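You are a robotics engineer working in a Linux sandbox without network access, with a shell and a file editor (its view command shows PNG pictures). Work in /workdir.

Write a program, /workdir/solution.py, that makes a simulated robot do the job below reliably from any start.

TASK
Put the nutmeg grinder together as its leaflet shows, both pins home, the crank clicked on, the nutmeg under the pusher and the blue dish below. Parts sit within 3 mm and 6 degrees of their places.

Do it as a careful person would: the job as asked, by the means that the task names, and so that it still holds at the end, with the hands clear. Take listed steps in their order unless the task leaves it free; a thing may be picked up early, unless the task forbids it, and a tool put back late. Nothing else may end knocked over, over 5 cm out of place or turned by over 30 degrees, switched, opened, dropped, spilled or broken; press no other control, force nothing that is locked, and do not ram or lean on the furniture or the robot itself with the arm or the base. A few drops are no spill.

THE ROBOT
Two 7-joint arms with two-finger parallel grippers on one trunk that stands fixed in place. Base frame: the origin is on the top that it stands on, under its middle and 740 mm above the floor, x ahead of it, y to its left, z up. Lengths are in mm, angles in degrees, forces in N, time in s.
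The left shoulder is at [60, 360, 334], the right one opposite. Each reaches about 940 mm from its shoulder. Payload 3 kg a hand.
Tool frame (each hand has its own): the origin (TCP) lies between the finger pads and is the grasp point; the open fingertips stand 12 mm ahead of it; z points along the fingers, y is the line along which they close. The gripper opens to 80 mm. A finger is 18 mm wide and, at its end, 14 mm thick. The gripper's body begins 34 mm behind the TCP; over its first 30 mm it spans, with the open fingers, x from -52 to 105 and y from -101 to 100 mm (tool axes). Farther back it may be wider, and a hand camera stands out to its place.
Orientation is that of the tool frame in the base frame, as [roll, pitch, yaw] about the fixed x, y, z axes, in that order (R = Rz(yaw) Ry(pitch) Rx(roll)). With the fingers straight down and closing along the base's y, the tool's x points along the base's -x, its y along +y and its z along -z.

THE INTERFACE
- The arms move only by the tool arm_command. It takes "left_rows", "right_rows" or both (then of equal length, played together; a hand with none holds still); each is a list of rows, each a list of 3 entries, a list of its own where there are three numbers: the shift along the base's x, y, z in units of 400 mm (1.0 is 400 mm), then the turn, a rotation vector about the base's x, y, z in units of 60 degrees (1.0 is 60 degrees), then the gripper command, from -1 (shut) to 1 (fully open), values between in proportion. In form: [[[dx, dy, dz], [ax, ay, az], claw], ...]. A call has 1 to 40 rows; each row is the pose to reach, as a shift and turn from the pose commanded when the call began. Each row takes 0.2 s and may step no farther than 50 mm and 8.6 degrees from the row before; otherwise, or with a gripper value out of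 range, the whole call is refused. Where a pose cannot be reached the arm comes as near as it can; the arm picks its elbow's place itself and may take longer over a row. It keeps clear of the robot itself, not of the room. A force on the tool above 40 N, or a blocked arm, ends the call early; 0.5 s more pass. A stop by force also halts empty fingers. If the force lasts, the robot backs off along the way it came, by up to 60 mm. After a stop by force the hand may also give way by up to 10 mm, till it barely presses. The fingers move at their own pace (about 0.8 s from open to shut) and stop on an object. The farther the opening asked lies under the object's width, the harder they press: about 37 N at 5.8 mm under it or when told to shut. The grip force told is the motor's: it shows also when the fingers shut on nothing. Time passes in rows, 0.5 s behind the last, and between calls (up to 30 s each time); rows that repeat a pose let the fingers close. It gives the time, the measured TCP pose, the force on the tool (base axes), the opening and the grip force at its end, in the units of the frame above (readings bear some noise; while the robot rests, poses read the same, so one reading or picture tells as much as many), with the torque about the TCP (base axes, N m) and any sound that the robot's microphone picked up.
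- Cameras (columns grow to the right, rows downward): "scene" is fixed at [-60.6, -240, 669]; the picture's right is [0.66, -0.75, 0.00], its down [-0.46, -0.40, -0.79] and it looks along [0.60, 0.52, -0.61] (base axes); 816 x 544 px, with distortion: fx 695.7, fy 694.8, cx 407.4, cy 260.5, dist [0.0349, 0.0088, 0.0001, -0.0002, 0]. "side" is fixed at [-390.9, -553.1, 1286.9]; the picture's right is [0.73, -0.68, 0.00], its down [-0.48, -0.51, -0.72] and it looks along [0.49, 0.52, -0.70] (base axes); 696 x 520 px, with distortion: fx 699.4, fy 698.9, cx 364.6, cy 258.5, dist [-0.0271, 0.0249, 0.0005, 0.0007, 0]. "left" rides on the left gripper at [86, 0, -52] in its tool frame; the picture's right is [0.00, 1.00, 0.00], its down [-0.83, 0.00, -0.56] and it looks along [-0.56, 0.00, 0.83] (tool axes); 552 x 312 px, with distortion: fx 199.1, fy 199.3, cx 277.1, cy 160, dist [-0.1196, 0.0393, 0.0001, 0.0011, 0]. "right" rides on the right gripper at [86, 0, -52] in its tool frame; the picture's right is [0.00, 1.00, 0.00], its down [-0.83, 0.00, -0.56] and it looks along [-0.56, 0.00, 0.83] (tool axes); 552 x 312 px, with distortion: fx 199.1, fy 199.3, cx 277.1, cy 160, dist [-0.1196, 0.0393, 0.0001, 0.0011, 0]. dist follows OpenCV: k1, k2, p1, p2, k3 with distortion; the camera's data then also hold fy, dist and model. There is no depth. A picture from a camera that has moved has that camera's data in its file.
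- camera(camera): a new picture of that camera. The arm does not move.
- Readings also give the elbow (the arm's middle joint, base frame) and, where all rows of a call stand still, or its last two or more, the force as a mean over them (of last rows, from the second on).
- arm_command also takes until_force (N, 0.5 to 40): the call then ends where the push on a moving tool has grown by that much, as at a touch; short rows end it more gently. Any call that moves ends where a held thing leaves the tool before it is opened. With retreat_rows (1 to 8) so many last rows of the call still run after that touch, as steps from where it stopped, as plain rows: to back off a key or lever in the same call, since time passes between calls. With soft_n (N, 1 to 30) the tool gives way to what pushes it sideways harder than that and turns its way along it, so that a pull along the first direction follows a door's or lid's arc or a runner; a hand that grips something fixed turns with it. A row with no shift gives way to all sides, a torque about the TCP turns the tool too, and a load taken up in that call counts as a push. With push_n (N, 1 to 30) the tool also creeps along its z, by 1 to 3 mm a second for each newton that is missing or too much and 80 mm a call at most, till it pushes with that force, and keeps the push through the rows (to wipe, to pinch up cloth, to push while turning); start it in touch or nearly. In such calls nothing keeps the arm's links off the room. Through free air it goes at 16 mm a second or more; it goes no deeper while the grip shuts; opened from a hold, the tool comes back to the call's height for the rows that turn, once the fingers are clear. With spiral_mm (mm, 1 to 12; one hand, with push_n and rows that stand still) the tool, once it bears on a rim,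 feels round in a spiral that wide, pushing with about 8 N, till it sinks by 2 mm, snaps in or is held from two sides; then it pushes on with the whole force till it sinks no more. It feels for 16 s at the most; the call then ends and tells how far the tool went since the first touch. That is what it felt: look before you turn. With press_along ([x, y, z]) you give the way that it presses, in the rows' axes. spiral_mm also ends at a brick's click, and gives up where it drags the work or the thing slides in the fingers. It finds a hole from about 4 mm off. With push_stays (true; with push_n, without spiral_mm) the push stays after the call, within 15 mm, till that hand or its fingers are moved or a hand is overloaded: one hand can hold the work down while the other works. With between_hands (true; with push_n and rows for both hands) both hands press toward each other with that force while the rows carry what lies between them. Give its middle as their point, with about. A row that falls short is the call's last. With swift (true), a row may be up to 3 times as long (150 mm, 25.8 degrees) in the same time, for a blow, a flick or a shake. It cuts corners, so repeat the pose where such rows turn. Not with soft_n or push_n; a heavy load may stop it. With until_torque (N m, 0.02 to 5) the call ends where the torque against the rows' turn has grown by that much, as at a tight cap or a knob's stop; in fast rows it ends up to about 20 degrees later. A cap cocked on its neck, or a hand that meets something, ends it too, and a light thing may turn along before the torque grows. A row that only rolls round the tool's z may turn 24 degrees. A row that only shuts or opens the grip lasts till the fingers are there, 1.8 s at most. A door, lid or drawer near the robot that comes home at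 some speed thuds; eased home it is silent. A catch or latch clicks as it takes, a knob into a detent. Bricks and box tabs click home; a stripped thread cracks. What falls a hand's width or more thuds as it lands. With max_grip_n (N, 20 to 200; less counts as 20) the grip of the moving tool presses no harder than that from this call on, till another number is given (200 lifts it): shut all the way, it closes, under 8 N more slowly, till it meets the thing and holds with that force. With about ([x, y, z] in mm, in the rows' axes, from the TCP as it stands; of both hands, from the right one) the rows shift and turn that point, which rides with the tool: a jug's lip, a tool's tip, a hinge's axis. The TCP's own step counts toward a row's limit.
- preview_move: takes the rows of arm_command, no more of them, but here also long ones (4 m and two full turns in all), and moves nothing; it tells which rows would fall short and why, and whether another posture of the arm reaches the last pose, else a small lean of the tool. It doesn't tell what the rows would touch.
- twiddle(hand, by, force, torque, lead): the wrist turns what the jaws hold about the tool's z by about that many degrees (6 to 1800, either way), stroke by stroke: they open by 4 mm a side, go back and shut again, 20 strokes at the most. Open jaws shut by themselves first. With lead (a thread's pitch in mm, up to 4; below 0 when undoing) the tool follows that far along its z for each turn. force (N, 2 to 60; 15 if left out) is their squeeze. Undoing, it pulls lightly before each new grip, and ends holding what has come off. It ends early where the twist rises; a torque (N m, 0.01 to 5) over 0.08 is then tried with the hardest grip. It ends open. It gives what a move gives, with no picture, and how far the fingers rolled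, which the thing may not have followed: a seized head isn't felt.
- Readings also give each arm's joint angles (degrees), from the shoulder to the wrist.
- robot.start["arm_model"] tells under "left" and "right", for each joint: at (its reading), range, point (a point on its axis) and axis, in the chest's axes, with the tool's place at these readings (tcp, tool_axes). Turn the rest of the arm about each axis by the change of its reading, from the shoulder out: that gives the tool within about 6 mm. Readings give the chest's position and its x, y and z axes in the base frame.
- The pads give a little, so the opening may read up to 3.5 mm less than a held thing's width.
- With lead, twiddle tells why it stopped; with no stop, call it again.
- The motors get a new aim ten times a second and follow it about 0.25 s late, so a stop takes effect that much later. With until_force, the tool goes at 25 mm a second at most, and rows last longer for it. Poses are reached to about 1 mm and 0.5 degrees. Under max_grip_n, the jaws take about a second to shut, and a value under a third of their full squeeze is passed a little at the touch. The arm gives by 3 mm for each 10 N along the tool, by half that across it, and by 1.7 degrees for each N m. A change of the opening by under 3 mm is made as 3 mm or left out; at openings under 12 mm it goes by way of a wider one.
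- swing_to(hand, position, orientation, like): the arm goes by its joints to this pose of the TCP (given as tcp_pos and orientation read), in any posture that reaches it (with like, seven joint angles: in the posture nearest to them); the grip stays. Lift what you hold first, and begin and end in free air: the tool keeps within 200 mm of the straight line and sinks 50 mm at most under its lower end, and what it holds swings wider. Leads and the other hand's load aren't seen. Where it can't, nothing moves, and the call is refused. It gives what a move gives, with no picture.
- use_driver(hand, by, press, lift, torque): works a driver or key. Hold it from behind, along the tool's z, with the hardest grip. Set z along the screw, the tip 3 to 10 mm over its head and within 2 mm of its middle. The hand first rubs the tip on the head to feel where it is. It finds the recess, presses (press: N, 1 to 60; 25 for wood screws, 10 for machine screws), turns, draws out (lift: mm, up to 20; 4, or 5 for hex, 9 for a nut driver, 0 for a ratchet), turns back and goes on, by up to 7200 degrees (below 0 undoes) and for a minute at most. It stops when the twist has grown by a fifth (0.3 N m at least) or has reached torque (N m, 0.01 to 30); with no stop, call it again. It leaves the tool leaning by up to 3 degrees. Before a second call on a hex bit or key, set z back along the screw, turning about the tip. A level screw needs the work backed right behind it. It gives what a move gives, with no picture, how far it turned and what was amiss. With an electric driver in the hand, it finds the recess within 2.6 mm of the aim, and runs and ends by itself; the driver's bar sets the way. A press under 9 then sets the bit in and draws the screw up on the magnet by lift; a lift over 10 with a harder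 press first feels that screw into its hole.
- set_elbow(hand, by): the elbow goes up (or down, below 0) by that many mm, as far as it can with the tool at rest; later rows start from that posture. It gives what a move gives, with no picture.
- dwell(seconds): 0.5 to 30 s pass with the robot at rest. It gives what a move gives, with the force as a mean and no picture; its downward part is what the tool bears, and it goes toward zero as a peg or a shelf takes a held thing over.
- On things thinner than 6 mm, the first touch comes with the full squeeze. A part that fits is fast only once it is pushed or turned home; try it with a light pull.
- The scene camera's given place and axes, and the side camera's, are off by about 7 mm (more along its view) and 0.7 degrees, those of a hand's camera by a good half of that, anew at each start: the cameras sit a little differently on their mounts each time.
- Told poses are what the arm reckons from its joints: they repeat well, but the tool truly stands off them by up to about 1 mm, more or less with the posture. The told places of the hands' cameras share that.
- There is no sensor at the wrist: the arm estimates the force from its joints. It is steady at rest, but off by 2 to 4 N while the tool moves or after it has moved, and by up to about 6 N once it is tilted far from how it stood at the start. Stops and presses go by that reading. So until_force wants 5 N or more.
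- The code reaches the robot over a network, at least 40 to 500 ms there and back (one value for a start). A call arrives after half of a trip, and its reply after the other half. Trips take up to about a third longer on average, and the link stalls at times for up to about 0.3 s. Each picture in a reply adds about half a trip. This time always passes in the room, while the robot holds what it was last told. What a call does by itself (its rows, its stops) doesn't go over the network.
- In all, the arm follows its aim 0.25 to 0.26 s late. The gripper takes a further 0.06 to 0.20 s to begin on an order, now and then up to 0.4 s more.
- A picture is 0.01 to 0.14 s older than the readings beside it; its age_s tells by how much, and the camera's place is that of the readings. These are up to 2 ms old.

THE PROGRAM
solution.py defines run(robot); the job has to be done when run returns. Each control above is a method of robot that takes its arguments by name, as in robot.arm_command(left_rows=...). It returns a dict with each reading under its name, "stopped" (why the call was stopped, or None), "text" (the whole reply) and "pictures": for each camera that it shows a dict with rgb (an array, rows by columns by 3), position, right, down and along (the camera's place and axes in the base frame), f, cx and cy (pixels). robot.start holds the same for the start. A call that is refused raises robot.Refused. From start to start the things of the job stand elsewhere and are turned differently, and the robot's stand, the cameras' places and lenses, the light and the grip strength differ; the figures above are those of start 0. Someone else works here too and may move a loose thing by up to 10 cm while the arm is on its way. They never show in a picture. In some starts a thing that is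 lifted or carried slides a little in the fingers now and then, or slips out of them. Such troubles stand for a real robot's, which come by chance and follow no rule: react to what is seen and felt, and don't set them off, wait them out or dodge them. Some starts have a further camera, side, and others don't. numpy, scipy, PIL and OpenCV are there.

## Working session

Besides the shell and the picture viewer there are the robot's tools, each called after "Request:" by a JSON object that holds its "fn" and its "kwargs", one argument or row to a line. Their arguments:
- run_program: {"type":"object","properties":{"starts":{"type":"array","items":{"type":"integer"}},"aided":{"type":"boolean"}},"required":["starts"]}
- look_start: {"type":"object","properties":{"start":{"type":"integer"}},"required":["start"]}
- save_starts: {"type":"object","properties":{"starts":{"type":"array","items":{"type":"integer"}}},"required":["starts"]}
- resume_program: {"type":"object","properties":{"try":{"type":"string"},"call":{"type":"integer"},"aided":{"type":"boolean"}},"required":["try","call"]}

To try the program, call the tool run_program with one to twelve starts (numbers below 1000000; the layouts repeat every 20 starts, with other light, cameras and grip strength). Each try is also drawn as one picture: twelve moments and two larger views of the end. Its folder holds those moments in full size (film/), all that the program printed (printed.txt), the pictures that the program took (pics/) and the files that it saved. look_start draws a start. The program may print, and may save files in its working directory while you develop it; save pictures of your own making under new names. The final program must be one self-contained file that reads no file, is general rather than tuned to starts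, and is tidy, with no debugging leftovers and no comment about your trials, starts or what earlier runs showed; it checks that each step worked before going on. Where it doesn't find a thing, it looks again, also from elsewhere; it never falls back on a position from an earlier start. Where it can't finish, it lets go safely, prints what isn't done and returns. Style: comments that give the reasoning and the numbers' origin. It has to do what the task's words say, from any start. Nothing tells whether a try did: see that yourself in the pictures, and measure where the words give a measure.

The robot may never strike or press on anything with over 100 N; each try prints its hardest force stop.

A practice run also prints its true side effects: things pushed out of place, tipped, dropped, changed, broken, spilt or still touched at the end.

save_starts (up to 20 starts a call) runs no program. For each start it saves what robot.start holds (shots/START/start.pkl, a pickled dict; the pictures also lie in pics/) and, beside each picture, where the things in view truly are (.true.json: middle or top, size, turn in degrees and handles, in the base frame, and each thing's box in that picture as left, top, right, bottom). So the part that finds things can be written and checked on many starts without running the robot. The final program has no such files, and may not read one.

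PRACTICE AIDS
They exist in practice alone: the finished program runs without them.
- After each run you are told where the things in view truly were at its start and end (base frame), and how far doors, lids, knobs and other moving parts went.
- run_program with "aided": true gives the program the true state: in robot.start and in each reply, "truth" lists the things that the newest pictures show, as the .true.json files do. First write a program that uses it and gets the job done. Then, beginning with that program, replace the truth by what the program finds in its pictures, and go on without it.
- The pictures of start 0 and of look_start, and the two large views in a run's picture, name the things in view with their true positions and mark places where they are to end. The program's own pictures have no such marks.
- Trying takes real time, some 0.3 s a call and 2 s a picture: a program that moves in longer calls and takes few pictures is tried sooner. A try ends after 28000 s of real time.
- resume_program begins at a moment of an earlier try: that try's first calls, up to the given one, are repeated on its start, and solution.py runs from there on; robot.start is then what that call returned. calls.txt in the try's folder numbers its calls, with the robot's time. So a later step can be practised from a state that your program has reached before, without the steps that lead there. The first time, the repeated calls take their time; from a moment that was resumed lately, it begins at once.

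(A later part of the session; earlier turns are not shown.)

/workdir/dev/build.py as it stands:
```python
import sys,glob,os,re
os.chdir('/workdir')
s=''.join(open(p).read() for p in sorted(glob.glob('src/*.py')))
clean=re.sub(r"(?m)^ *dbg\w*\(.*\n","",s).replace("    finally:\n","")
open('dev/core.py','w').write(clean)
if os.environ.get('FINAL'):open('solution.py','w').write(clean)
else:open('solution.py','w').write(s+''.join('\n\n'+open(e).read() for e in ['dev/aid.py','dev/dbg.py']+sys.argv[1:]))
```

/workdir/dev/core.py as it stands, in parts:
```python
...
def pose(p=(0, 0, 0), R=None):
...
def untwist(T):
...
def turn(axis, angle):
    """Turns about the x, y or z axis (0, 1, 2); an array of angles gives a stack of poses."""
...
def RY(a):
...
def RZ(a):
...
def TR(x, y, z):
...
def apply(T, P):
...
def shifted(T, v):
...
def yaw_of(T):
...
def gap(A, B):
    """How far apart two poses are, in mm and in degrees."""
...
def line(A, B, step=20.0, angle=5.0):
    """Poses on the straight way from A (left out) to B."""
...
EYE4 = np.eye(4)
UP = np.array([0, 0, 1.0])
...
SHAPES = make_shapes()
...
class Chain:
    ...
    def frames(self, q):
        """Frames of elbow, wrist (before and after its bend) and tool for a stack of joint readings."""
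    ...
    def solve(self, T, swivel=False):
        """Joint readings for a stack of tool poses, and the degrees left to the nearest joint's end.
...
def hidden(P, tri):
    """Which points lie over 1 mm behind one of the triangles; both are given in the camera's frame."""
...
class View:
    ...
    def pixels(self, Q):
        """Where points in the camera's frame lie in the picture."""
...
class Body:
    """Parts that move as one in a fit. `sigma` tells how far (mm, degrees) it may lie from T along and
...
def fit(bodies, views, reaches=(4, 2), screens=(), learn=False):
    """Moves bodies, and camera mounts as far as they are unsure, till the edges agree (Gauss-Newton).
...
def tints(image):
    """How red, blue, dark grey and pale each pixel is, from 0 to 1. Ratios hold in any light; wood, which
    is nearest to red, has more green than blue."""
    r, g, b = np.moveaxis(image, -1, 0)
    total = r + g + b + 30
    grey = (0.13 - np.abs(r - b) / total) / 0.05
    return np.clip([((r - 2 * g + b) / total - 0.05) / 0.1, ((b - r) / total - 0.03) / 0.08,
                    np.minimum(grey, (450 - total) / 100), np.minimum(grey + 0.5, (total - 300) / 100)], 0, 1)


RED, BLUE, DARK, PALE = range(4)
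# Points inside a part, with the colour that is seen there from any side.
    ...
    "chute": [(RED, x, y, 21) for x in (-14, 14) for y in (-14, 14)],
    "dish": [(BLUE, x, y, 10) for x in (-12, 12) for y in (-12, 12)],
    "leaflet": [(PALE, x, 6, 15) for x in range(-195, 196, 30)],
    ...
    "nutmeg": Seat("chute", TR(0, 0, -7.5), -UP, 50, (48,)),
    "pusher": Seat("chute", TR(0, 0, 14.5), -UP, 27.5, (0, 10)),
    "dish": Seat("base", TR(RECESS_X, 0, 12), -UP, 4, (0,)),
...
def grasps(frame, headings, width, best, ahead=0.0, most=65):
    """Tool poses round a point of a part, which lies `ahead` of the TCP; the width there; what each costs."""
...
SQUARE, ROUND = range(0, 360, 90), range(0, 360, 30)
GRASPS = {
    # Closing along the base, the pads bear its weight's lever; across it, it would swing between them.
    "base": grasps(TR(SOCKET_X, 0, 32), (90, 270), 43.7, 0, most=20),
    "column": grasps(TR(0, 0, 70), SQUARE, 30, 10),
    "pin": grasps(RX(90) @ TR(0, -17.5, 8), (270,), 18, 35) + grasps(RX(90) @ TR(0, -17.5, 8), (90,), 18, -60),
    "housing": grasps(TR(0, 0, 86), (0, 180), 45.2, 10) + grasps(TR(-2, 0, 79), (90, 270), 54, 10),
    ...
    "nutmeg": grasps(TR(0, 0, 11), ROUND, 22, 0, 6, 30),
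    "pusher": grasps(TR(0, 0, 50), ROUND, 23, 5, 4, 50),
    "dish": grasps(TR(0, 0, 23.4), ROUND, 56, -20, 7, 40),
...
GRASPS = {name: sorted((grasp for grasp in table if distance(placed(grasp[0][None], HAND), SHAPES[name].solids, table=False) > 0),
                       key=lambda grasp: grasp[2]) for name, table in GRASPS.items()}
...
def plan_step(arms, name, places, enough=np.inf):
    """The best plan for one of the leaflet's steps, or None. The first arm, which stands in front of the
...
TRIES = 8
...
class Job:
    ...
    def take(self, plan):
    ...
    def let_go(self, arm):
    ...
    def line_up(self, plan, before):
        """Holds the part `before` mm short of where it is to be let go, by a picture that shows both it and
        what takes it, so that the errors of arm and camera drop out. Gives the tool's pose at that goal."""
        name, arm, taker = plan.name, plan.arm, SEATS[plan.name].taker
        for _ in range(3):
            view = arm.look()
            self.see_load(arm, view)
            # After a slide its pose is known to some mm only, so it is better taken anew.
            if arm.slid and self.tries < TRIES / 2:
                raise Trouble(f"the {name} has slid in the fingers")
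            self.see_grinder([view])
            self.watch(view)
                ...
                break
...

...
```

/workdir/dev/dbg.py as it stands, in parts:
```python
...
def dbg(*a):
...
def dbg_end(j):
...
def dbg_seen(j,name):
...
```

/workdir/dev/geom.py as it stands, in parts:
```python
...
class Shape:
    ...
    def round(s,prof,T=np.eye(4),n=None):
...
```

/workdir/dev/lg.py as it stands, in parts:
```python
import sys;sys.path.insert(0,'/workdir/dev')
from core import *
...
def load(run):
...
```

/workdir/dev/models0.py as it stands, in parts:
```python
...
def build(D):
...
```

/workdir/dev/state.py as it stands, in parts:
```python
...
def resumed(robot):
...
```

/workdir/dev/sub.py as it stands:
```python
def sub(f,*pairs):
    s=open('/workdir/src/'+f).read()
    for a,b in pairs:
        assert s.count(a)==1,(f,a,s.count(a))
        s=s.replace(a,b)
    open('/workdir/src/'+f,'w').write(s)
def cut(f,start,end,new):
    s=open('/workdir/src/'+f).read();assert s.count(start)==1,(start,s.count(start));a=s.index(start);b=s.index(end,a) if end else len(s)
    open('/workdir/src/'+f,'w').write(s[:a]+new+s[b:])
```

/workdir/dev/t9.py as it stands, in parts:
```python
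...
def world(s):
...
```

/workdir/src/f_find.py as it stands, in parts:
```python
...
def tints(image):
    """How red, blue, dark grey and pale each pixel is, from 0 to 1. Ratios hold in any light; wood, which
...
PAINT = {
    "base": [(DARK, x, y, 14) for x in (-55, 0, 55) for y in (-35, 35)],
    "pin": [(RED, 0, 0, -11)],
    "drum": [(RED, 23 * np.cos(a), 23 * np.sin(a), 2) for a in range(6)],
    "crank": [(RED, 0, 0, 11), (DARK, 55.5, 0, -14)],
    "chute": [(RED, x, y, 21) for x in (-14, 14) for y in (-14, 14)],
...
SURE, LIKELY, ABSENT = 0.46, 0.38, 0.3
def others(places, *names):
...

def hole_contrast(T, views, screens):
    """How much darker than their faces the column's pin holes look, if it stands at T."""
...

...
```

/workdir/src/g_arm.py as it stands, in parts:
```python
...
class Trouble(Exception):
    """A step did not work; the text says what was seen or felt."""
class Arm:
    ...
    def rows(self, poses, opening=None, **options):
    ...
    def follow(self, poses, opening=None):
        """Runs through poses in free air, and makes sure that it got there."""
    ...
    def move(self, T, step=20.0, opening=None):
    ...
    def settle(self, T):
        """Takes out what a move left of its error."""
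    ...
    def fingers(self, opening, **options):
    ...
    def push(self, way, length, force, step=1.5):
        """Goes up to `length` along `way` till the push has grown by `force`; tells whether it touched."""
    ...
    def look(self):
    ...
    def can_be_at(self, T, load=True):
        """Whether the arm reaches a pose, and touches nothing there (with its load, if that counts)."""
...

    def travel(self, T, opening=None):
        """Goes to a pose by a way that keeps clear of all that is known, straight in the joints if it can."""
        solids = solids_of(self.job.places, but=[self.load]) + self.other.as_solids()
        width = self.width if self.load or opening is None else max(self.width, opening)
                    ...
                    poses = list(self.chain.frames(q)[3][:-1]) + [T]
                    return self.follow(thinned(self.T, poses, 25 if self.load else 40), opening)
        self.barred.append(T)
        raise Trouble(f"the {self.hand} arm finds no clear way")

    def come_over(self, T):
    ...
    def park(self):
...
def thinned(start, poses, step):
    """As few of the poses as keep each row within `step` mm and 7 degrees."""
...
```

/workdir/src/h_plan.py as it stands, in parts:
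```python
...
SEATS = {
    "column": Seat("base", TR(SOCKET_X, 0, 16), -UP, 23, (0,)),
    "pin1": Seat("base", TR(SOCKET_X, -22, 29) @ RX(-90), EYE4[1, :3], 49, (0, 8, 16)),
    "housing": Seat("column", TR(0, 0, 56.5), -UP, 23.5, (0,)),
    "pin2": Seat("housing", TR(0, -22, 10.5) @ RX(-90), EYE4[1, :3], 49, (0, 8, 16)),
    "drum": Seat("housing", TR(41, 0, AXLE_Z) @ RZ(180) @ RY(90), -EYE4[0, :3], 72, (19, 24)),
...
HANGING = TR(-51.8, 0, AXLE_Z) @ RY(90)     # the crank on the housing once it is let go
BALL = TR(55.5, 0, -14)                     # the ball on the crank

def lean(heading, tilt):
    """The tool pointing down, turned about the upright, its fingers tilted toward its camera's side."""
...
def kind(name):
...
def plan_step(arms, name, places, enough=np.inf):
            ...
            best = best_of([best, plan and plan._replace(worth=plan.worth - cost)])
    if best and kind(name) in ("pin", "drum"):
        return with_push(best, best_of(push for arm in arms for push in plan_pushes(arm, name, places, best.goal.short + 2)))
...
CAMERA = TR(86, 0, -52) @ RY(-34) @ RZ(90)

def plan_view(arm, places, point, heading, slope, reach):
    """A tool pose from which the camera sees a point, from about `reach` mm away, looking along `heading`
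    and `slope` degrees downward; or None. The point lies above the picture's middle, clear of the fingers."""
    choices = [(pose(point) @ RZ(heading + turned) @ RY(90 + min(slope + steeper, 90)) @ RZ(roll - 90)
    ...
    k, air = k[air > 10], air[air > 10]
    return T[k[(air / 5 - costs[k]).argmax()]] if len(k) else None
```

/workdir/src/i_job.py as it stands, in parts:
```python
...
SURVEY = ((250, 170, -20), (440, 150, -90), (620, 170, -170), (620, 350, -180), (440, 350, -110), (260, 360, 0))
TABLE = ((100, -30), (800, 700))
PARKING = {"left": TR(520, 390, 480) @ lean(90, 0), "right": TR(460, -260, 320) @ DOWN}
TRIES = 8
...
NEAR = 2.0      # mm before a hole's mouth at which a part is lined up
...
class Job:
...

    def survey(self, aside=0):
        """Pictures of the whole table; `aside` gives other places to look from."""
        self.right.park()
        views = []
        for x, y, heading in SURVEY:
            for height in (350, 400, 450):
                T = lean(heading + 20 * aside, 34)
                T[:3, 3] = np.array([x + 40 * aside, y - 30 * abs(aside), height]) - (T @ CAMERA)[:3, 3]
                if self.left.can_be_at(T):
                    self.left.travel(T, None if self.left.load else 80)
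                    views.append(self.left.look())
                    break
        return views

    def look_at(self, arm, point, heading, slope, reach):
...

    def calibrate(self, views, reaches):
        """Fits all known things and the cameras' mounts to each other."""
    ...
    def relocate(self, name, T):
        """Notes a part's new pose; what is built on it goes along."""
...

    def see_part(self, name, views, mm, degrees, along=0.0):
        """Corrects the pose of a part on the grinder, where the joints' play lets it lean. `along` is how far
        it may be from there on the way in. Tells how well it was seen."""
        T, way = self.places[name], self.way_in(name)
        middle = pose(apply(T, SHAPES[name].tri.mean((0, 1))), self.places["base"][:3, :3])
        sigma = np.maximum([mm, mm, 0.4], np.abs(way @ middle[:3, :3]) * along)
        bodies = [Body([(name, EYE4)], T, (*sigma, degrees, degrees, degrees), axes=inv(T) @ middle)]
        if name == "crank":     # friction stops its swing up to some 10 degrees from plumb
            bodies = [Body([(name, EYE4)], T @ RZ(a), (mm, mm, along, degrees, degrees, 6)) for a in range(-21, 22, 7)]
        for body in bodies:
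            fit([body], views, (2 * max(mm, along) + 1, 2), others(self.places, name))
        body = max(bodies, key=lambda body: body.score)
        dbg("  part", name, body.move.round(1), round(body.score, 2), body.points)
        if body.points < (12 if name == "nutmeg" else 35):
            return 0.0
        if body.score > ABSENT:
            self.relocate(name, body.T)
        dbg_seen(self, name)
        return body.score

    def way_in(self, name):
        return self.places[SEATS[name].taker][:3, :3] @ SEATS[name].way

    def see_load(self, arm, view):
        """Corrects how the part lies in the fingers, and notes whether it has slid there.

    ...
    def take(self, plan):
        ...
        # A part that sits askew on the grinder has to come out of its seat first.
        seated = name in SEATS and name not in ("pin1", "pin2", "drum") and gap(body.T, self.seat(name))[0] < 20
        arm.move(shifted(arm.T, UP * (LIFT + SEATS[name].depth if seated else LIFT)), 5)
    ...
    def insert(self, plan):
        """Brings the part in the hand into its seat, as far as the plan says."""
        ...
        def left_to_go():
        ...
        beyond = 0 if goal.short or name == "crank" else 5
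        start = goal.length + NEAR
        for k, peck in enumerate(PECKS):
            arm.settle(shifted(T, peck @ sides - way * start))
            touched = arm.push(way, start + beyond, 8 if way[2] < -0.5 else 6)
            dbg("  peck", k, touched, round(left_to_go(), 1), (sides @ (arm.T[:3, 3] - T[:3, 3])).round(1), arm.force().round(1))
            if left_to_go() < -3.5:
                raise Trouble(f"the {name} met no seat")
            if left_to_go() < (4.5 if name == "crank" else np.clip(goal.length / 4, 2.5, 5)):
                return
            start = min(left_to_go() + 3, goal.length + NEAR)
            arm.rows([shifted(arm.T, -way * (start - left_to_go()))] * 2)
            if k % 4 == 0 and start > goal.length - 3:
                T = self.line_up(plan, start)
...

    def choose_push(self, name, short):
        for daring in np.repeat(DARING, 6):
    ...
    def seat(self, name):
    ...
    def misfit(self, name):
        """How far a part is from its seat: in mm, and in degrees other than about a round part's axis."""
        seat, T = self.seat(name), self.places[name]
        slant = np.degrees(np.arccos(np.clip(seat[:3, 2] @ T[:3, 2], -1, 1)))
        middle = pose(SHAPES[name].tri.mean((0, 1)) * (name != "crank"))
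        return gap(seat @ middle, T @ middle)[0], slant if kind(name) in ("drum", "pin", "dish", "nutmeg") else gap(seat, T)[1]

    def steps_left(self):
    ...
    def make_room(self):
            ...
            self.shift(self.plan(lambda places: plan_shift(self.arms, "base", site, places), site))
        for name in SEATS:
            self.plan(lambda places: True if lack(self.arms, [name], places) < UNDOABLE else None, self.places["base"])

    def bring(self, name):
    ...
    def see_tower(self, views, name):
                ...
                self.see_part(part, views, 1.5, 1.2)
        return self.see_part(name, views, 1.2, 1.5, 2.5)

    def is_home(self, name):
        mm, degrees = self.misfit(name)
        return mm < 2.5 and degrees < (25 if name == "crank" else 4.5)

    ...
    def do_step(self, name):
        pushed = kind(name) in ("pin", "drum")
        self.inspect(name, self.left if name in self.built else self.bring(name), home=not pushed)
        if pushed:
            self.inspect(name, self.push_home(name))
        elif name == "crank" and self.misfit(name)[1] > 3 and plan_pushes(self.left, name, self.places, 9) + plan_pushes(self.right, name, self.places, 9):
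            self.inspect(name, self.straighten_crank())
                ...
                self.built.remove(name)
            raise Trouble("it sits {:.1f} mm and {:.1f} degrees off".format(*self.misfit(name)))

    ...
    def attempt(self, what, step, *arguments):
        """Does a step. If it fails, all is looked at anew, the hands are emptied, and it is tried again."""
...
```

View /workdir/pics/a.png

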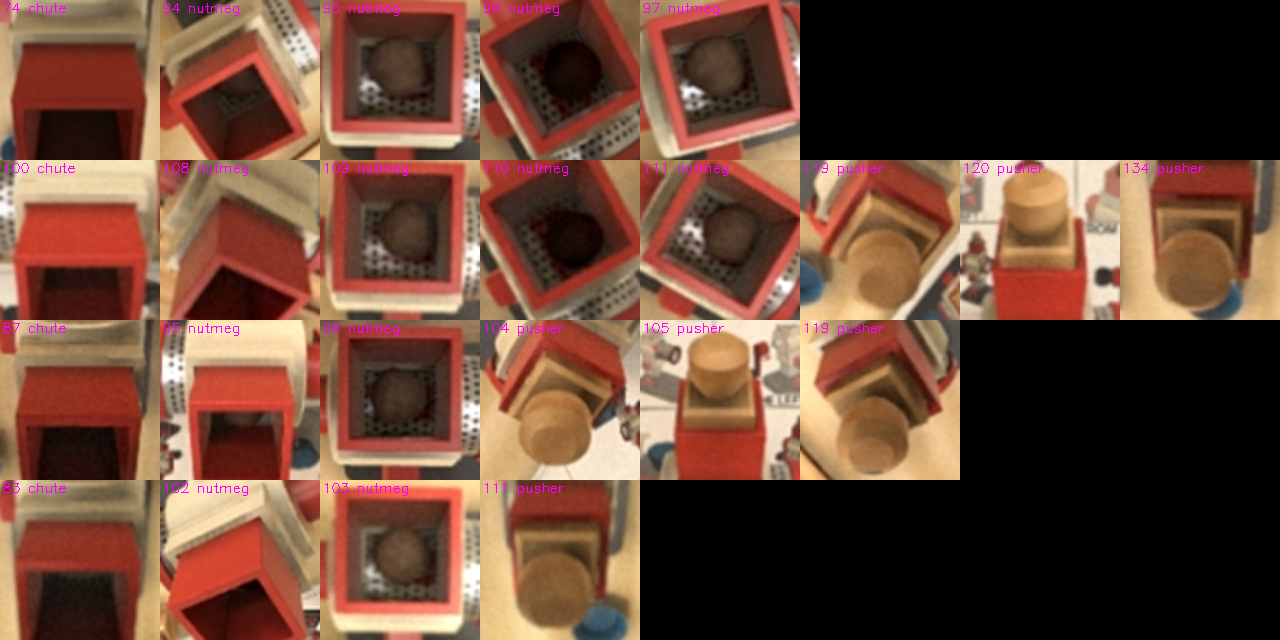

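```bash
cd /workdir; cat > /tmp/ed2.py <<'EOF'
import sys;sys.path.insert(0,'/workdir/dev')
from sub import *
sub('g_arm.py',
('''    def travel(self, T, opening=None):
        """Goes to a pose by a way that keeps clear of all that is known, straight in the joints if it can."""
''','''    def way_to(self, T, opening=None):
        """Poses that lead to T and keep clear of all that is known, straight in the joints if that will do."""
'''),
('''                    return self.follow(thinned(self.T, poses, 25 if self.load else 40), opening)
        self.barred.append(T)
        raise Trouble(f"the {self.hand} arm finds no clear way")
''','''                    return thinned(self.T, poses, 25 if self.load else 40)
        return None

    def travel(self, T, opening=None):
        way = self.way_to(T, opening)
        if way is None:
            self.barred.append(T)
            raise Trouble(f"the {self.hand} arm finds no clear way")
        self.follow(way, opening)

    def look_from(self, poses):
        """A list with one picture, from the first of the poses that can be got to; or an empty one."""
        self.other.park()
        for T in poses:
            way = self.can_be_at(T) and self.way_to(T, 80)
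            if way:
                self.follow(way, None if self.load else 80)
                return [self.look()]
        return []
'''),
)
sub('h_plan.py',
('''def plan_view(arm, places, point, heading, slope, reach):
    """A tool pose from which the camera sees a point, from about `reach` mm away, looking along `heading`
    and `slope` degrees downward; or None. The point lies above the picture's middle, clear of the fingers."""''',
'''def plan_views(arm, places, point, heading, slope, reach):
    """The best tool poses from which the camera sees a point, from about `reach` mm away, looking along `heading`
    and `slope` degrees downward. The point lies above the picture's middle, clear of the fingers."""'''),
('''    return T[k[(air / 5 - costs[k]).argmax()]] if len(k) else None''','''    return T[k[np.argsort(costs[k] - air / 5)[:3]]]'''),
('''BALL = TR(55.5, 0, -14) ''','''PUSHED = ("pin1", "pin2", "drum")           # these go the last of their way before the fingertips
BALL = TR(55.5, 0, -14) '''),
('''if best and kind(name) in ("pin", "drum"):''','''if best and name in PUSHED:'''),
)
sub('f_find.py',
('''def hole_contrast(''','''def painted(name, T, views, screens):
    """How much of its colour shows where a part would be at T, from 0 to 1."""
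    shares = []
    for view in views:
        to_camera = inv(view.T)
        for colour, *point in PAINT.get(name.rstrip("12"), ()):
            Q = apply(to_camera @ T, [point])
            u, v = np.clip(view.pixels(Q)[0], 0, view.size - 1).astype(int)
            if view.free[v, u] and not any(hidden(Q, apply(to_camera @ S, shape.tri))[0] for shape, S in screens):
                shares.append(tints(view.image[v, u])[colour])
    return sum(shares) / max(len(shares), 1)


def hole_contrast('''))
cut('i_job.py','    def survey(','    def calibrate(','''    def survey(self, aside=0):
        """Pictures of the whole table; `aside` gives other places to look from."""
        views = []
        for x, y, heading in SURVEY:
            T = lean(heading + 20 * aside, 34)
            T[:3, 3] = np.array([x + 40 * aside, y - 30 * abs(aside), 350]) - (T @ CAMERA)[:3, 3]
            views += self.left.look_from([shifted(T, UP * higher) for higher in (0, 50, 100)])
        return views

    def look_at(self, arm, point, heading, slope, reach):
        arm.other.park()
        return arm.look_from(plan_views(arm, self.places, point, heading, slope, reach))

''')
cut('i_job.py','    def see_part(','    def way_in(','''    def see_part(self, name, views, mm, degrees, along=0.0):
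        """Corrects the pose of a part on the grinder, where the joints' play lets it lean. `along` is how far
        it may be from there on the way in. Tells how well it was seen."""
        T, way, screens = self.places[name], self.way_in(name), others(self.places, name)
        axes = inv(T) @ pose(apply(T, SHAPES[name].tri.mean((0, 1))), self.places["base"][:3, :3])
        sigma = np.maximum([mm, mm, 0.4], np.abs(way @ (T @ axes)[:3, :3]) * along)
        starts = [T] + [shifted(self.seat(name), -way * short) for short in range(0, 29, 4) if name in PUSHED]
        bodies = [Body([(name, EYE4)], S, (*sigma, degrees, degrees, degrees), axes) for S in starts]
        if name == "crank":     # friction stops its swing up to some 15 degrees from plumb
            bodies = [Body([(name, EYE4)], T @ RZ(a), (mm, mm, along, degrees, degrees, 6)) for a in (0, 7, -7, 14, -14, 21, -21)]
        for body in bodies:
            fit([body], views, (2 * max(mm, along) + 1, 2), screens)
        # Where the pictures leave it open, the part is taken to be where the hand has left it.
        body = max(bodies, key=lambda body: body.score + 0.07 * (body is bodies[0] and name in PUSHED))
        dbg("  part", name, body.move.round(1), round(body.score, 2), body.points, round(painted(name, body.T, views, screens), 2))
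        if body.points < (12 if name == "nutmeg" else 35):
            return 0.0
        # Edges between faces of one strong colour hardly show from close by, but the colour does.
        score = max(body.score, SURE * painted(name, body.T, views, screens) * (len(views) > 1))
        if score > ABSENT:
            self.relocate(name, body.T)
        dbg_seen(self, name)
        return score

''')
sub('i_job.py',
('''"left": TR(520, 390, 480) @ lean(90, 0)''','''"left": TR(600, 400, 640) @ RY(-40) @ lean(90, 0)'''),
('''seated = name in SEATS and name not in ("pin1", "pin2", "drum") and''','''seated = name in SEATS and name not in PUSHED and'''),
('''        pushed = kind(name) in ("pin", "drum")
''','''        pushed = name in PUSHED
'''),
('''        return self.see_part(name, views, 1.2, 1.5, 2.5)
''','''        return self.see_part(name, views, 3 if name == "nutmeg" else 1.2, 1.5, 2.5)
'''),
('''        mm, degrees = self.misfit(name)
        return mm < 2.5 and degrees < (25 if name == "crank" else 4.5)''',
'''        """Sideways, the seat leaves a part no more than its play, and the nutmeg may roll to the chute's wall; so
        what counts is how deep it sits. The dish alone lies loose. The crank is free to turn."""
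        short, aside, degrees = self.misfit(name)
        return (abs(short) < 2.2 and aside < (2.6 if name == "dish" else 5) and degrees < (25 if name == "crank" else 4.5)
                or name == "nutmeg")'''),
('''        """How far a part is from its seat: in mm, and in degrees other than about a round part's axis."""''',
'''        """How far a part is from its seat: mm along the way in and across it, and degrees other than about a
        round part's axis."""'''),
('''        middle = pose(SHAPES[name].tri.mean((0, 1)) * (name != "crank"))
        return gap(seat @ middle, T @ middle)[0], slant if kind(name) in ("drum", "pin", "dish", "nutmeg") else gap(seat, T)[1]''',
'''        middle, way = SHAPES[name].tri.mean((0, 1)) * (name != "crank"), self.way_in(name)
        off = apply(seat, middle) - apply(T, middle)
        return off @ way, np.linalg.norm(np.cross(off, way)), slant if name in (*PUSHED, "dish", "nutmeg") else gap(seat, T)[1]'''),
('''self.misfit(name)[1] > 3 and''','''self.misfit(name)[2] > 3 and'''),
('''"it sits {:.1f} mm and {:.1f} degrees off"''','''"it sits {:.1f} mm short, {:.1f} mm aside and {:.1f} degrees askew"'''),
('''else 5
        start''','''else 9
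        start'''),
('''            arm.settle(shifted(T, peck @ sides - way * start))
            touched = arm.push(way, start + beyond, 8 if way[2] < -0.5 else 6)
''','''            if not (name in ("chute", "pusher") and landed > goal.length - 3 and self.corner_first(arm, shifted(T, -way * landed), k)):
                arm.settle(shifted(T, peck @ sides - way * start))
            touched = arm.push(way, left_to_go() + beyond, 8 if way[2] < -0.5 else 6)
            landed = left_to_go()
'''),
('''        start = goal.length + NEAR
''','''        start, landed = goal.length + NEAR, 0.0
'''),
('''            if left_to_go() < -3.5:
''','''            if landed < -6:
                if name == "pusher":    # it should have come to rest on the nutmeg
                    self.built.remove("nutmeg")
                    self.lost.add("nutmeg")
'''),
('''            if left_to_go() < (4.5 if''','''            if landed < (4.5 if'''),
('''            start = min(left_to_go() + 3, goal.length + NEAR)
            arm.rows([shifted(arm.T, -way * (start - left_to_go()))] * 2)
''','''            start = landed + 3 if landed > goal.length - 3 else min(landed + 3, goal.length + NEAR)
            arm.rows([shifted(arm.T, -way * (start - landed))] * 2)
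'''),
('''    def choose_push(''','''    def corner_first(self, arm, T, k):
        """Starts a square part that lands on its seat's rim with the tool at T; tells whether there was room to.

        These parts have no chamfer and half a mm of play. Tilted by 7 degrees, the k-th corner dips 2.2 mm into
        the mouth while the others are still above the rim. Moved outward, it finds the two walls, and the tower
        yields to it. Set upright there, the part has all the play on its far sides."""
        corner = T @ arm.grip @ RZ(45 + 90 * k) @ TR(np.hypot(*SHAPES[arm.load].solids[0][1][:2]), 0, 0)
        poses = [corner @ TR(out, 0, up) @ RY(tilt) @ inv(corner) @ T
                 for out, up, tilt in ((-2.2, 2.5, 7), (-2.2, -2.2, 7), (2, -2.2, 7), (2, -2.2, 0), (1, -4, 0), (0, -5, 0))]
        if not arm.can_be_at(poses[0], load=False):
            return False
        arm.move(poses[0], 2)
        arm.settle(poses[0])
        arm.rows([S for A, B in zip(poses, poses[1:]) for S in line(A, B, 1, 1) + [B]], until_force=8)
        dbg("  corner", self.reply["stopped"], untwist(inv(corner) @ arm.T @ inv(T) @ corner).round(1))
        return True

    def choose_push('''),
('''        for name in SEATS:
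            self.attempt(name, self.do_step, name)
''','''        while self.steps_left():
            name = self.steps_left()[0]
            self.attempt(name, self.do_step, name)
'''),
('''        pushed = name in PUSHED
''','''        if name == "pusher" and "nutmeg" not in self.built:
            self.do_step("nutmeg")
        pushed = name in PUSHED
'''),
)
sub('i_job.py',('''        while self.steps_left():
            name = self.steps_left()[0]
            self.attempt(name, self.do_step, name)
''','''        for name in SEATS:
            self.attempt(name, self.do_step, name)
'''))
EOF
python3 /tmp/ed2.py; cat > dev/e.py <<'EOF'
def run(robot):
    j=resumed(robot)
    try:
        j.attempt('chute',j.do_step,'chute')
        for k in range(3):
            v=j.look_at(j.left,apply(j.places['housing'],[0,0,85]),yaw_of(j.places['base'])+(90,150,30)[k],85,150)
            j.places['nutmeg'],old=j.seat('nutmeg'),j.places['nutmeg'];dbg('absent',j.see_part('nutmeg',v,3,1.5,2.5));j.places['nutmeg']=old
        for n in ('nutmeg','pusher'):j.attempt(n,j.do_step,n)
    finally:dbg_end(j)
EOF
grep -n "look\|done crank" runs/042_start6/dbg.txt | grep -A2 -B1 "done crank"; python3 - <<'EOF'
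import sys;sys.path.insert(0,'/workdir/dev')
import subprocess;subprocess.run('python3 dev/build.py',shell=True)
from t9 import *
P,L,R=world(6);print(L.chain.solve(L.parking),L.chain.frames(L.parked)[0][:3,3])
EOF
```

```text
481:  [look 72 call 457 t 874]
490:done crank [0.8 1.5] 873.6
493:  [look 73 call 464 t 886]
496:  [look 74 call 472 t 898]Traceback (most recent call last):
  File "<stdin>", line 3, in <module>
  File "/workdir/dev/t9.py", line 1, in <module>
    from t5 import *
  File "/workdir/dev/t5.py", line 2, in <module>
    C=pickle.load(open('cal20.pkl','rb'))
                  ~~~~^^^^^^^^^^^^^^^^^^
FileNotFoundError: [Errno 2] No such file or directory: 'cal20.pkl'
```

```bash
cd /workdir/dev; python3 -c "
from t9 import *
P,L,R=world(6);print(L.chain.solve(L.parking),L.chain.frames(L.parked)[0][:3,3],L.parking.round(2))"; cd ..; python3 dev/res.py 42_6 457; python3 dev/build.py dev/state.py dev/e.py
```

```text
(array([[ -5.07810134, -22.0769834 ,   0.        , 111.7573444 ,
          4.22993135,  50.50720857,  83.41093995]]), array([35.58906005])) [ 17.94793259 355.95426665 657.73857506] [[  0.    -0.77   0.64 600.  ]
 [ -1.     0.     0.   400.  ]
 [ -0.    -0.64  -0.77 640.  ]
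 [  0.     0.     0.     1.  ]]
```

Request:
{"fn": "resume_program", "kwargs": {
  "try": "042_start6",
  "call": 457,
  "aided": true
}}

```text
start 6: the program ran to its end; ended at 1417 s after 291 calls; force stops 0; side effects: none; picture: runs/043_start6/film.png
truly, at the start (base frame, mm): iron grinder base middle [380.0, 332.0, 20.0], turned 173.0 degrees; square column middle [199.0, 280.0, 40.0], turned -41.0 degrees; lock pin middle [432.0, 162.0, 19.0], turned -3.0 degrees; grinder housing middle [234.0, 376.0, 47.0], turned 165.0 degrees; lock pin middle [482.0, 159.0, 19.0], turned -3.0 degrees; grating drum middle [558.0, 170.0, 39.0], turned -162.0 degrees; feed chute middle [401.0, 428.0, 21.0], turned 2.0 degrees; round nutmeg middle [215.0, 134.0, 11.0], turned -159.0 degrees; wooden pusher middle [546.0, 439.0, 30.0], turned 162.0 degrees; blue catch dish middle [577.0, 363.0, 12.0], turned -173.0 degrees; red grinder crank middle [323.0, 151.0, 14.0], turned -101.0 degrees; grinder leaflet middle [468.0, 574.0, 133.0], turned -2.0 degrees; drum rest middle [498.0, 173.0, 11.0], turned -3.0 degrees
truly, at the end (base frame, mm): iron grinder base middle [421.0, 333.0, 20.0], turned -2.0 degrees; square column middle [387.0, 334.0, 56.0], turned -3.0 degrees; lock pin middle [387.0, 324.0, 29.0], turned -3.0 degrees; grinder housing middle [386.0, 333.0, 119.0], turned -3.0 degrees; lock pin middle [387.0, 324.0, 83.0], turned -2.0 degrees; grating drum middle [385.0, 333.0, 124.0], turned 88.0 degrees; feed chute middle [388.0, 333.0, 175.0], turned -93.0 degrees; round nutmeg middle [389.0, 337.0, 157.0], turned 46.0 degrees; wooden pusher middle [388.0, 333.0, 197.0], turned 87.0 degrees; blue catch dish middle [577.0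, 363.0, 12.0], turned -173.0 degrees; red grinder crank middle [334.0, 336.0, 97.0], turned -58.0 degrees; grinder leaflet middle [468.0, 574.0, 133.0], turned -2.0 degrees; drum rest middle [498.0, 173.0, 11.0], turned -3.0 degrees
nutmeg: the nutmeg has slid in the fingers
pusher: the pusher has slid in the fingers
pusher: the pusher has slid in the fingers
```

```bash
cd /workdir; dev/d.sh 43_6 | cut -c1-520; grep -A2 "stayed" runs/043_start6/dbg.txt | grep -v "^--" | paste - - - | sed 's/  */ /g; s/\[[^]]*\] \(0\.[0-9]*\)/\1/; s/truth-mine \[[^]]*\]//' | cut -c1-120
```

```text
take chute left 8.0 0 | peck 0 True 1.5 | seen chute 0.63 [0.5 0.7 0.3] 935.8
done chute [0.5 0.7 0.3] 935.8
absent 0.44140363208981537
absent 0.4402201967549597
absent 0.4160227002995284
take nutmeg right 6.0 48 | stayed 0.18 22 SLID
TROUBLE nutmeg the nutmeg has slid in the fingers 529
take nutmeg right 5.8 48 | peck 0 False -0.6 | seen nutmeg 0.0 [-0.  0.  0.] 1142.0 | seen nutmeg 0.36 [-0.1  2.4  0.4] 1170.8 | seen nutmeg 0.36 [-0.5  3.5  0.3] 1175.3 | seen nutmeg 0.39 [-1.2  4.3  0.4] 1184.7
done nutmeg [-1.2  4.3  0.4] 1184.7
take pusher left 8.0 0 | stayed 0.48 82 SLID | stayed 0.16 81 SLID
TROUBLE pusher the pusher has slid in the fingers 638
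take pusher left 8.0 0 | stayed 0.26 81 SLID
TROUBLE pusher the pusher has slid in the fingers 684
take pusher left 8.0 0 | peck 0 True -1.6 | seen pusher 0.42 [-1.2  1.4  0.5] 1416.5
done pusher [-1.2  1.4  0.5] 1416.5
cpu 12
 stayed 0.92 145 	 load chute 0.54 156 35.5	  truth in tool [-2.4 0.4 10.5]
 stayed 0.77 144 	 load chute 0.6 154 35.5	  truth in tool [-2.2 0.5 10.4]
 stayed 0.84 151 	 load chute 0.58 154 35.5	  truth in tool [-1.5 0.2 10.5]
 stayed 0.86 148 	 load chute 0.57 154 35.5	  truth in tool [-2.1 0.3 10.3]
 stayed 0.86 150 	 load chute 0.58 154 35.5	  truth in tool [-2.4 0.6 9.7]
 stayed 0.95 19 	 load nutmeg 0.56 22 20.0	  truth in tool [ 0.7 -0.3 6.1]
 stayed 0.18 22 SLID	 load nutmeg 0.48 21 19.8	  truth in tool [1. 0.7 4. ]
 stayed 0.94 18 	 load nutmeg 0.53 22 20.0	  truth in tool [0.5 0. 6. ]
 stayed 1.0 21 	 load nutmeg 0.51 22 20.0	  truth in tool [-0. 1.1 5.8]
 stayed 0.91 22 	 load nutmeg 0.41 22 20.0	  truth in tool [ 0.5 -0. 6.1]
 stayed 0.95 20 	 load nutmeg 0.5 22 20.0	  truth in tool [-0.1 0.7 6. ]
 stayed 0.96 23 	 load nutmeg 0.42 22 20.0	  truth in tool [ 0.2 -0.2 6.5]
 stayed 0.48 82 SLID	 load pusher 0.36 103 21.9	  truth in tool [-2.7 0.4 23.9]
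 stayed 0.16 81 SLID	 load pusher 0.3 104 21.6	  truth in tool [-2.6 -0.1 26.8]
 stayed 0.71 84 	 load pusher 0.43 102 21.9	  truth in tool [-2.7 0. 23.8]
 stayed 0.26 81 SLID	 load pusher 0.4 103 21.8	  truth in tool [-2.8 0. 23.2]
 stayed 0.82 84 	 load pusher 0.4 102 21.9	  truth in tool [-2.6 -0.2 23.3]
 stayed 0.71 78 	 load pusher 0.51 102 21.9	  truth in tool [-3. 0.8 24.1]
 stayed 0.8 87 	 load pusher 0.49 102 21.9	  truth in tool [-2.4 0.8 24. ]
 stayed 0.88 83 	 load pusher 0.48 102 21.9	  truth in tool [-2.9 0.5 23.5]
 stayed 0.77 82 	 load pusher 0.45 102 21.9	  truth in tool [-2.2 0.4 23.9]
```

```bash
cd /workdir; grep -B1 "stayed.*SLID" runs/043_start6/dbg.txt | grep look; cat > dev/t30.py <<'EOF'
from lg import *
L=load(sys.argv[1]);ims=[]
for i in map(int,sys.argv[2].split(',')):
    tag,v,P=L[i];u=v.pixels(apply(inv(v.T)@P[v.load],SHAPES[v.load].tri.mean((0,1))))
    if not ims:u0=u
    im=cv2.getRectSubPix(np.ascontiguousarray(v.rgb[:,:,::-1]),(110,110),tuple(map(float,u0)));im=cv2.resize(im,None,fx=2.4,fy=2.4,interpolation=cv2.INTER_CUBIC)
    for k in range(0,264,24):im[k,::4]=im[::4,k]=(0,255,0)
    cv2.putText(im,f'{i}',(2,12),0,.45,(255,0,255),1);ims.append(im)
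cv2.imwrite('/workdir/pics/a.png',np.hstack(ims))
EOF

```

```text
  [look 14 call 529 t 1002]
  [look 35 call 635 t 1213]
  [look 36 call 638 t 1220]
  [look 47 call 684 t 1305]
```

```bash
cd /workdir/dev; python3 t30.py 43_6 34,35,36; cp ../pics/a.png ../pics/b.png; python3 t30.py 43_6 45,46,47;python3 -c "
import cv2,numpy as np
cv2.imwrite('../pics/a.png',np.vstack([cv2.imread('../pics/b.png'),cv2.imread('../pics/a.png')]))"
```

```text
(no output)
```

View /workdir/pics/a.png

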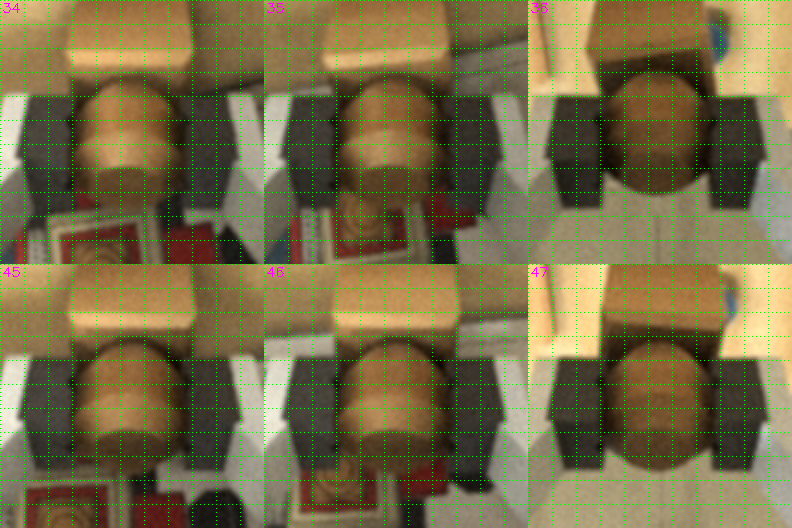

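```bash
cd /workdir/dev; cat > t31.py <<'EOF'
from lg import *
import re
for run in sys.argv[1:]:
    L=load(run)
    for i,(tag,v,P) in enumerate(L):
        T=P['housing']@TR(0,0,81)@TR(0,0,-7.5)
        if v.load or P['chute'][2,3]<100 or P['pusher'][2,3]>100:continue
        g=np.mgrid[-4:5,-4:5].reshape(2,-1).T;g=g[np.hypot(*g.T)<4.2]
        Q=apply(inv(v.T)@T,np.c_[g,np.full(len(g),12)])
        if Q[0,2]>230 or hidden(Q,apply(inv(v.T)@P['chute'],SHAPES['chute'].tri)).any():continue
        u,w=v.pixels(Q).T.astype(np.float32);c=cv2.remap(v.image,u[None],w[None],cv2.INTER_LINEAR)[0];grey=c.mean(1)
        A=np.c_[g,np.ones(len(g))];res=grey-A@np.linalg.lstsq(A,grey,rcond=None)[0]
        print(run,i,tag,round(Q[0,2]),c.mean(0).round(),round(grey.std()/(grey.mean()+10),3),round(res.std()/(grey.mean()+10),3),round((c[:,0]-c[:,2]).mean()/(c.sum(1).mean()+10),3))
EOF
python3 t31.py 42_0 42_1 42_3 42_6 43_6 41_0
```

```text
Traceback (most recent call last):
  File "/workdir/dev/t31.py", line 6, in <module>
    T=P['housing']@TR(0,0,81)@TR(0,0,-7.5)
      ~^^^^^^^^^^^
KeyError: 'housing'
```

```bash
cd /workdir/dev; sed -i "s/^        T=P\['housing'\]@/        if 'pusher' not in P:continue\n        T=P['housing']@/" t31.py; python3 t31.py 42_0 42_1 42_3 42_6 43_6 41_0
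```

```text
42_0 79 475 TROUBLE nutmeg 188 [119.  99.  92.] 0.134 0.109 0.085
42_0 95 552 take nutmeg 145 [81. 61. 45.] 0.062 0.042 0.184
42_0 96 554 take nutmeg 144 [20.  8.  4.] 0.1 0.052 0.382
42_0 97 557 take nutmeg 144 [82. 61. 45.] 0.075 0.035 0.184
42_0 102 570 TROUBLE nutmeg 189 [80. 59. 44.] 0.06 0.049 0.184
42_0 114 604 TROUBLE nutmeg 189 [83. 61. 46.] 0.041 0.037 0.185
42_0 126 638 TROUBLE nutmeg 188 [81. 60. 45.] 0.042 0.037 0.185
42_1 101 641 take nutmeg -86 [0. 0. 0.] 0.0 0.0 0.0
42_1 109 675 take nutmeg 145 [78. 55. 40.] 0.086 0.044 0.203
42_1 110 677 take nutmeg 145 [21.  8.  4.] 0.134 0.064 0.386
42_1 111 680 take nutmeg 145 [77. 55. 40.] 0.082 0.044 0.201
42_3 96 563 take nutmeg 152 [71. 51. 38.] 0.05 0.038 0.196
42_6 93 601 TROUBLE nutmeg 194 [88. 55. 47.] 0.149 0.07 0.203
42_6 103 652 take nutmeg 149 [104.  78.  56.] 0.053 0.031 0.193
43_6 8 500 done chute 148 [179. 159. 145.] 0.304 0.104 0.068
43_6 9 502 absent 0.44140363208981537 149 [93. 59. 48.] 0.143 0.12 0.215
43_6 10 505 absent 0.4402201967549597 148 [189. 174. 164.] 0.299 0.11 0.046
43_6 20 554 TROUBLE nutmeg 193 [86. 54. 46.] 0.103 0.05 0.202
43_6 30 612 take nutmeg 148 [78. 58. 41.] 0.083 0.037 0.197
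43_6 31 614 take nutmeg 148 [19.  9.  4.] 0.123 0.088 0.359
43_6 32 619 take nutmeg 149 [76. 55. 39.] 0.095 0.037 0.201
43_6 42 658 TROUBLE pusher 194 [51. 35. 23.] 0.144 0.031 0.232
41_0 68 451 take nutmeg -61 [0. 0. 0.] 0.0 0.0 0.0
41_0 78 492 TROUBLE nutmeg 189 [120. 100.  93.] 0.12 0.102 0.084
41_0 85 520 TROUBLE nutmeg 189 [119.  97.  89.] 0.128 0.085 0.095
41_0 88 536 TROUBLE nutmeg 28 [0. 0. 0.] 0.0 0.0 0.0
41_0 89 545 take nutmeg 94 [0. 0. 0.] 0.0 0.0 0.0
41_0 97 588 take nutmeg 144 [74. 54. 41.] 0.062 0.047 0.185
41_0 102 601 TROUBLE pusher 188 [76. 56. 42.] 0.041 0.034 0.187
41_0 114 634 TROUBLE pusher 188 [85. 64. 48.] 0.041 0.03 0.181
```

```bash
cd /workdir; cat > /tmp/ed3.py <<'EOF'
import sys;sys.path.insert(0,'/workdir/dev')
from sub import *
sub('f_find.py',
('''"""How red, blue, dark grey and pale each pixel is''','''"""How red, blue, dark grey, pale and brown each pixel is'''),
('''np.minimum(grey + 0.5, (total - 300) / 100)], 0, 1)''','''np.minimum(grey + 0.5, (total - 300) / 100),
                    ((r - b) / total - 0.06) / 0.06], 0, 1)'''),
('''RED, BLUE, DARK, PALE = range(4)''','''RED, BLUE, DARK, PALE, BROWN = range(5)'''),
('''    "dish": [(BLUE''','''    "nutmeg": [(BROWN, x, y, 13) for x in (-2, 2) for y in (-2, 2)],
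    "dish": [(BLUE'''))
sub('h_plan.py',
('''-UP, 27.5, (0, 10)),''','''-UP, 27.5, (10,)),'''),
('''    "pusher": grasps(TR(0, 0, 50), ROUND, 23, 5, 4, 50),''','''    # Held by its round knob, the pusher may turn in the fingers, so its square body is preferred.
    "pusher": grasps(TR(0, 0, 33), SQUARE, 27.5, 5) + [(T, width, cost + 4) for T, width, cost in
                                                       grasps(TR(0, 0, 50), ROUND, 23, 5, 4, 50)],'''))
sub('i_job.py',
('''        if name == "pusher" and "nutmeg" not in self.built:
            self.do_step("nutmeg")
''',''),
('''                if name == "pusher":    # it should have come to rest on the nutmeg
                    self.built.remove("nutmeg")
                    self.lost.add("nutmeg")
''',''),
('''3 if name == "nutmeg" else 1.2, 1.5, 2.5)''','''1.2, 1.5, 2.5)'''),
('''        # Edges between faces of one strong colour hardly show from close by, but the colour does.
        score = max(body.score, SURE''','''        # Edges between faces of one strong colour hardly show from close by, but the colour does. The drum's
        # holes offer edges for any outline, so in the chute only the nutmeg's colour counts.
        score = max(body.score * (name != "nutmeg"), SURE'''),
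('''            if arm.slid and self.tries < TRIES / 2:''','''            if arm.slid and name != "nutmeg" and self.tries < TRIES / 2:'''),
)
EOF
python3 /tmp/ed3.py; cat > dev/e.py <<'EOF'
def run(robot):
    j=resumed(robot)
    try:
        plan=j.plan(lambda p:plan_step(j.arms,'chute',p),j.places['base']);arm=plan.arm;j.take(plan)
        lu=j.line_up;bias=[EYE4]
        j.line_up=lambda plan,before:lu(plan,before)@arm.grip@bias[0]@inv(arm.grip)
        for b in ((1,0,0),(0,1,0),(-1,-1,0),(1,-1,1),(0,0,1.5),(-1.2,.5,-1),(0,-1.2,0)):
            bias[0]=TR(b[0],b[1],0)@RZ(b[2]);dbg('bias',b)
            try:j.insert(plan)
            except Trouble as t:dbg('T',t)
            arm.move(shifted(arm.T,UP*25),4)
        j.line_up=lu;j.insert(plan);j.let_go(arm);j.built.append('chute');j.places['chute']=j.seat('chute')
        for n in ('chute','nutmeg','pusher'):j.attempt(n,j.do_step,n)
    finally:dbg_end(j)
EOF
python3 dev/build.py dev/state.py dev/e.py; cd dev;  python3 -c "
from core import *
print([(round(c,1),w) for T,w,c in GRASPS['pusher']][:60:3])"
```

```text
[(0.0, 27.5), (0.0, 27.5), (0.3, 27.5), (0.3, 27.5), (0.7, 27.5), (0.7, 27.5), (0.7, 27.5), (1.0, 27.5), (1.0, 27.5), (1.0, 27.5), (1.3, 27.5), (1.3, 27.5), (1.7, 27.5), (1.7, 27.5), (1.7, 27.5), (2.0, 27.5), (2.0, 27.5), (2.0, 27.5), (2.3, 27.5), (2.3, 27.5)]
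```

Request:
{"fn": "resume_program", "kwargs": {
  "try": "042_start6",
  "call": 457,
  "aided": true
}}

```text
start 6: the program crashed; ended at 1385 s after 320 calls; force stops 0; side effects: none; picture: runs/044_start6/film.png
truly, at the start (base frame, mm): iron grinder base middle [380.0, 332.0, 20.0], turned 173.0 degrees; square column middle [199.0, 280.0, 40.0], turned -41.0 degrees; lock pin middle [432.0, 162.0, 19.0], turned -3.0 degrees; grinder housing middle [234.0, 376.0, 47.0], turned 165.0 degrees; lock pin middle [482.0, 159.0, 19.0], turned -3.0 degrees; grating drum middle [558.0, 170.0, 39.0], turned -162.0 degrees; feed chute middle [401.0, 428.0, 21.0], turned 2.0 degrees; round nutmeg middle [215.0, 134.0, 11.0], turned -159.0 degrees; wooden pusher middle [546.0, 439.0, 30.0], turned 162.0 degrees; blue catch dish middle [577.0, 363.0, 12.0], turned -173.0 degrees; red grinder crank middle [323.0, 151.0, 14.0], turned -101.0 degrees; grinder leaflet middle [468.0, 574.0, 133.0], turned -2.0 degrees; drum rest middle [498.0, 173.0, 11.0], turned -3.0 degrees
truly, at the end (base frame, mm): iron grinder base middle [421.0, 333.0, 20.0], turned -2.0 degrees; square column middle [387.0, 334.0, 56.0], turned -1.0 degrees; lock pin middle [387.0, 325.0, 29.0], turned -3.0 degrees; grinder housing middle [386.0, 334.0, 119.0], turned 0.0 degrees; lock pin middle [388.0, 325.0, 83.0], turned 1.0 degrees; grating drum middle [385.0, 334.0, 124.0], turned 90.0 degrees; feed chute middle [388.0, 334.0, 175.0], turned -90.0 degrees; round nutmeg middle [389.0, 338.0, 157.0], turned 49.0 degrees; wooden pusher middle [388.0, 333.0, 197.0], turned 90.0 degrees; blue catch dish middle [577.0, 363.0, 12.0], turned -173.0 degrees; red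 grinder crank middle [334.0, 334.0, 97.0], turned -37.0 degrees; grinder leaflet middle [468.0, 574.0, 133.0], turned -2.0 degrees; drum rest middle [498.0, 173.0, 11.0], turned -3.0 degrees
Traceback (most recent call last):
  File "solution.py", line 2152, in run
    finally:dbg_end(j)
            ~~~~~~~^^^
  File "solution.py", line 2116, in dbg_end
    pickle.dump(LOG,open('log.pkl','wb'));pickle.dump(STATES,open('states.pkl','wb'));dbg('cpu',round(_time.process_time()))
                                          ~~~~~~~~~~~^^^^^^^^^^^^^^^^^^^^^^^^^^^^^^^^
AttributeError: Can't get local object 'run.<locals>.<lambda>'
```

```bash
cd /workdir; dev/d.sh 44_6 | cut -c1-520
```

```text
take chute left 8.0 0
bias (1, 0, 0) | peck 0 True 12.3 | corner None [-0.5 -0.5 -5.5  0.2 -0.1 -0.2] | peck 1 True 1.3
bias (0, 1, 0) | peck 0 True 12.1 | corner None [ 0.1  0.5 -4.2 -0.2 -0.  -0. ] | peck 1 True 1.1
bias (-1, -1, 0) | peck 0 True 12.3 | corner None [ 0.1 -0.  -4.7  0.1  0.1  0.2] | peck 1 True 1.0
bias (1, -1, 1) | peck 0 True 12.3 | corner None [ 0.1  0.4 -4.4  0.   0.   0.1] | peck 1 True 0.9
bias (0, 0, 1.5) | peck 0 True 11.8 | corner None [ 0.6 -0.5 -4.7 -0.2 -0.  -0.2] | peck 1 True 1.1
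bias (-1.2, 0.5, -1) | peck 0 True 11.4 | corner None [ 0.4 -0.4 -4.8  0.   0.   0.2] | peck 1 True 1.2
bias (0, -1.2, 0) | peck 0 True 11.8 | corner None [ 0.6  0.4 -5.1  0.2 -0.2 -0.1] | peck 1 True 1.4 | peck 0 True 12.4 | corner None [-0.4 -0.5 -5.4 -0.1  0.2  0.4] | peck 1 True 1.7 | seen chute 0.62 [0.7 0.6 0.4] 1239.8
done chute [0.7 0.6 0.4] 1239.8
take nutmeg right 6.1 48 | peck 0 False -0.9 | seen nutmeg 0.0 [0. 0. 0.] 1305.3 | seen nutmeg 0.46 [-0.   1.7  0.4] 1324.4
done nutmeg [-0.   1.7  0.4] 1324.4
take pusher left 7.4 10 | peck 0 False -0.1 | seen pusher 0.41 [-0.8  0.9  1.8] 1384.2
done pusher [-0.8  0.9  1.8] 1384.2
```

```bash
cd /workdir; python3 dev/build.py
```

```text
(no output)
```

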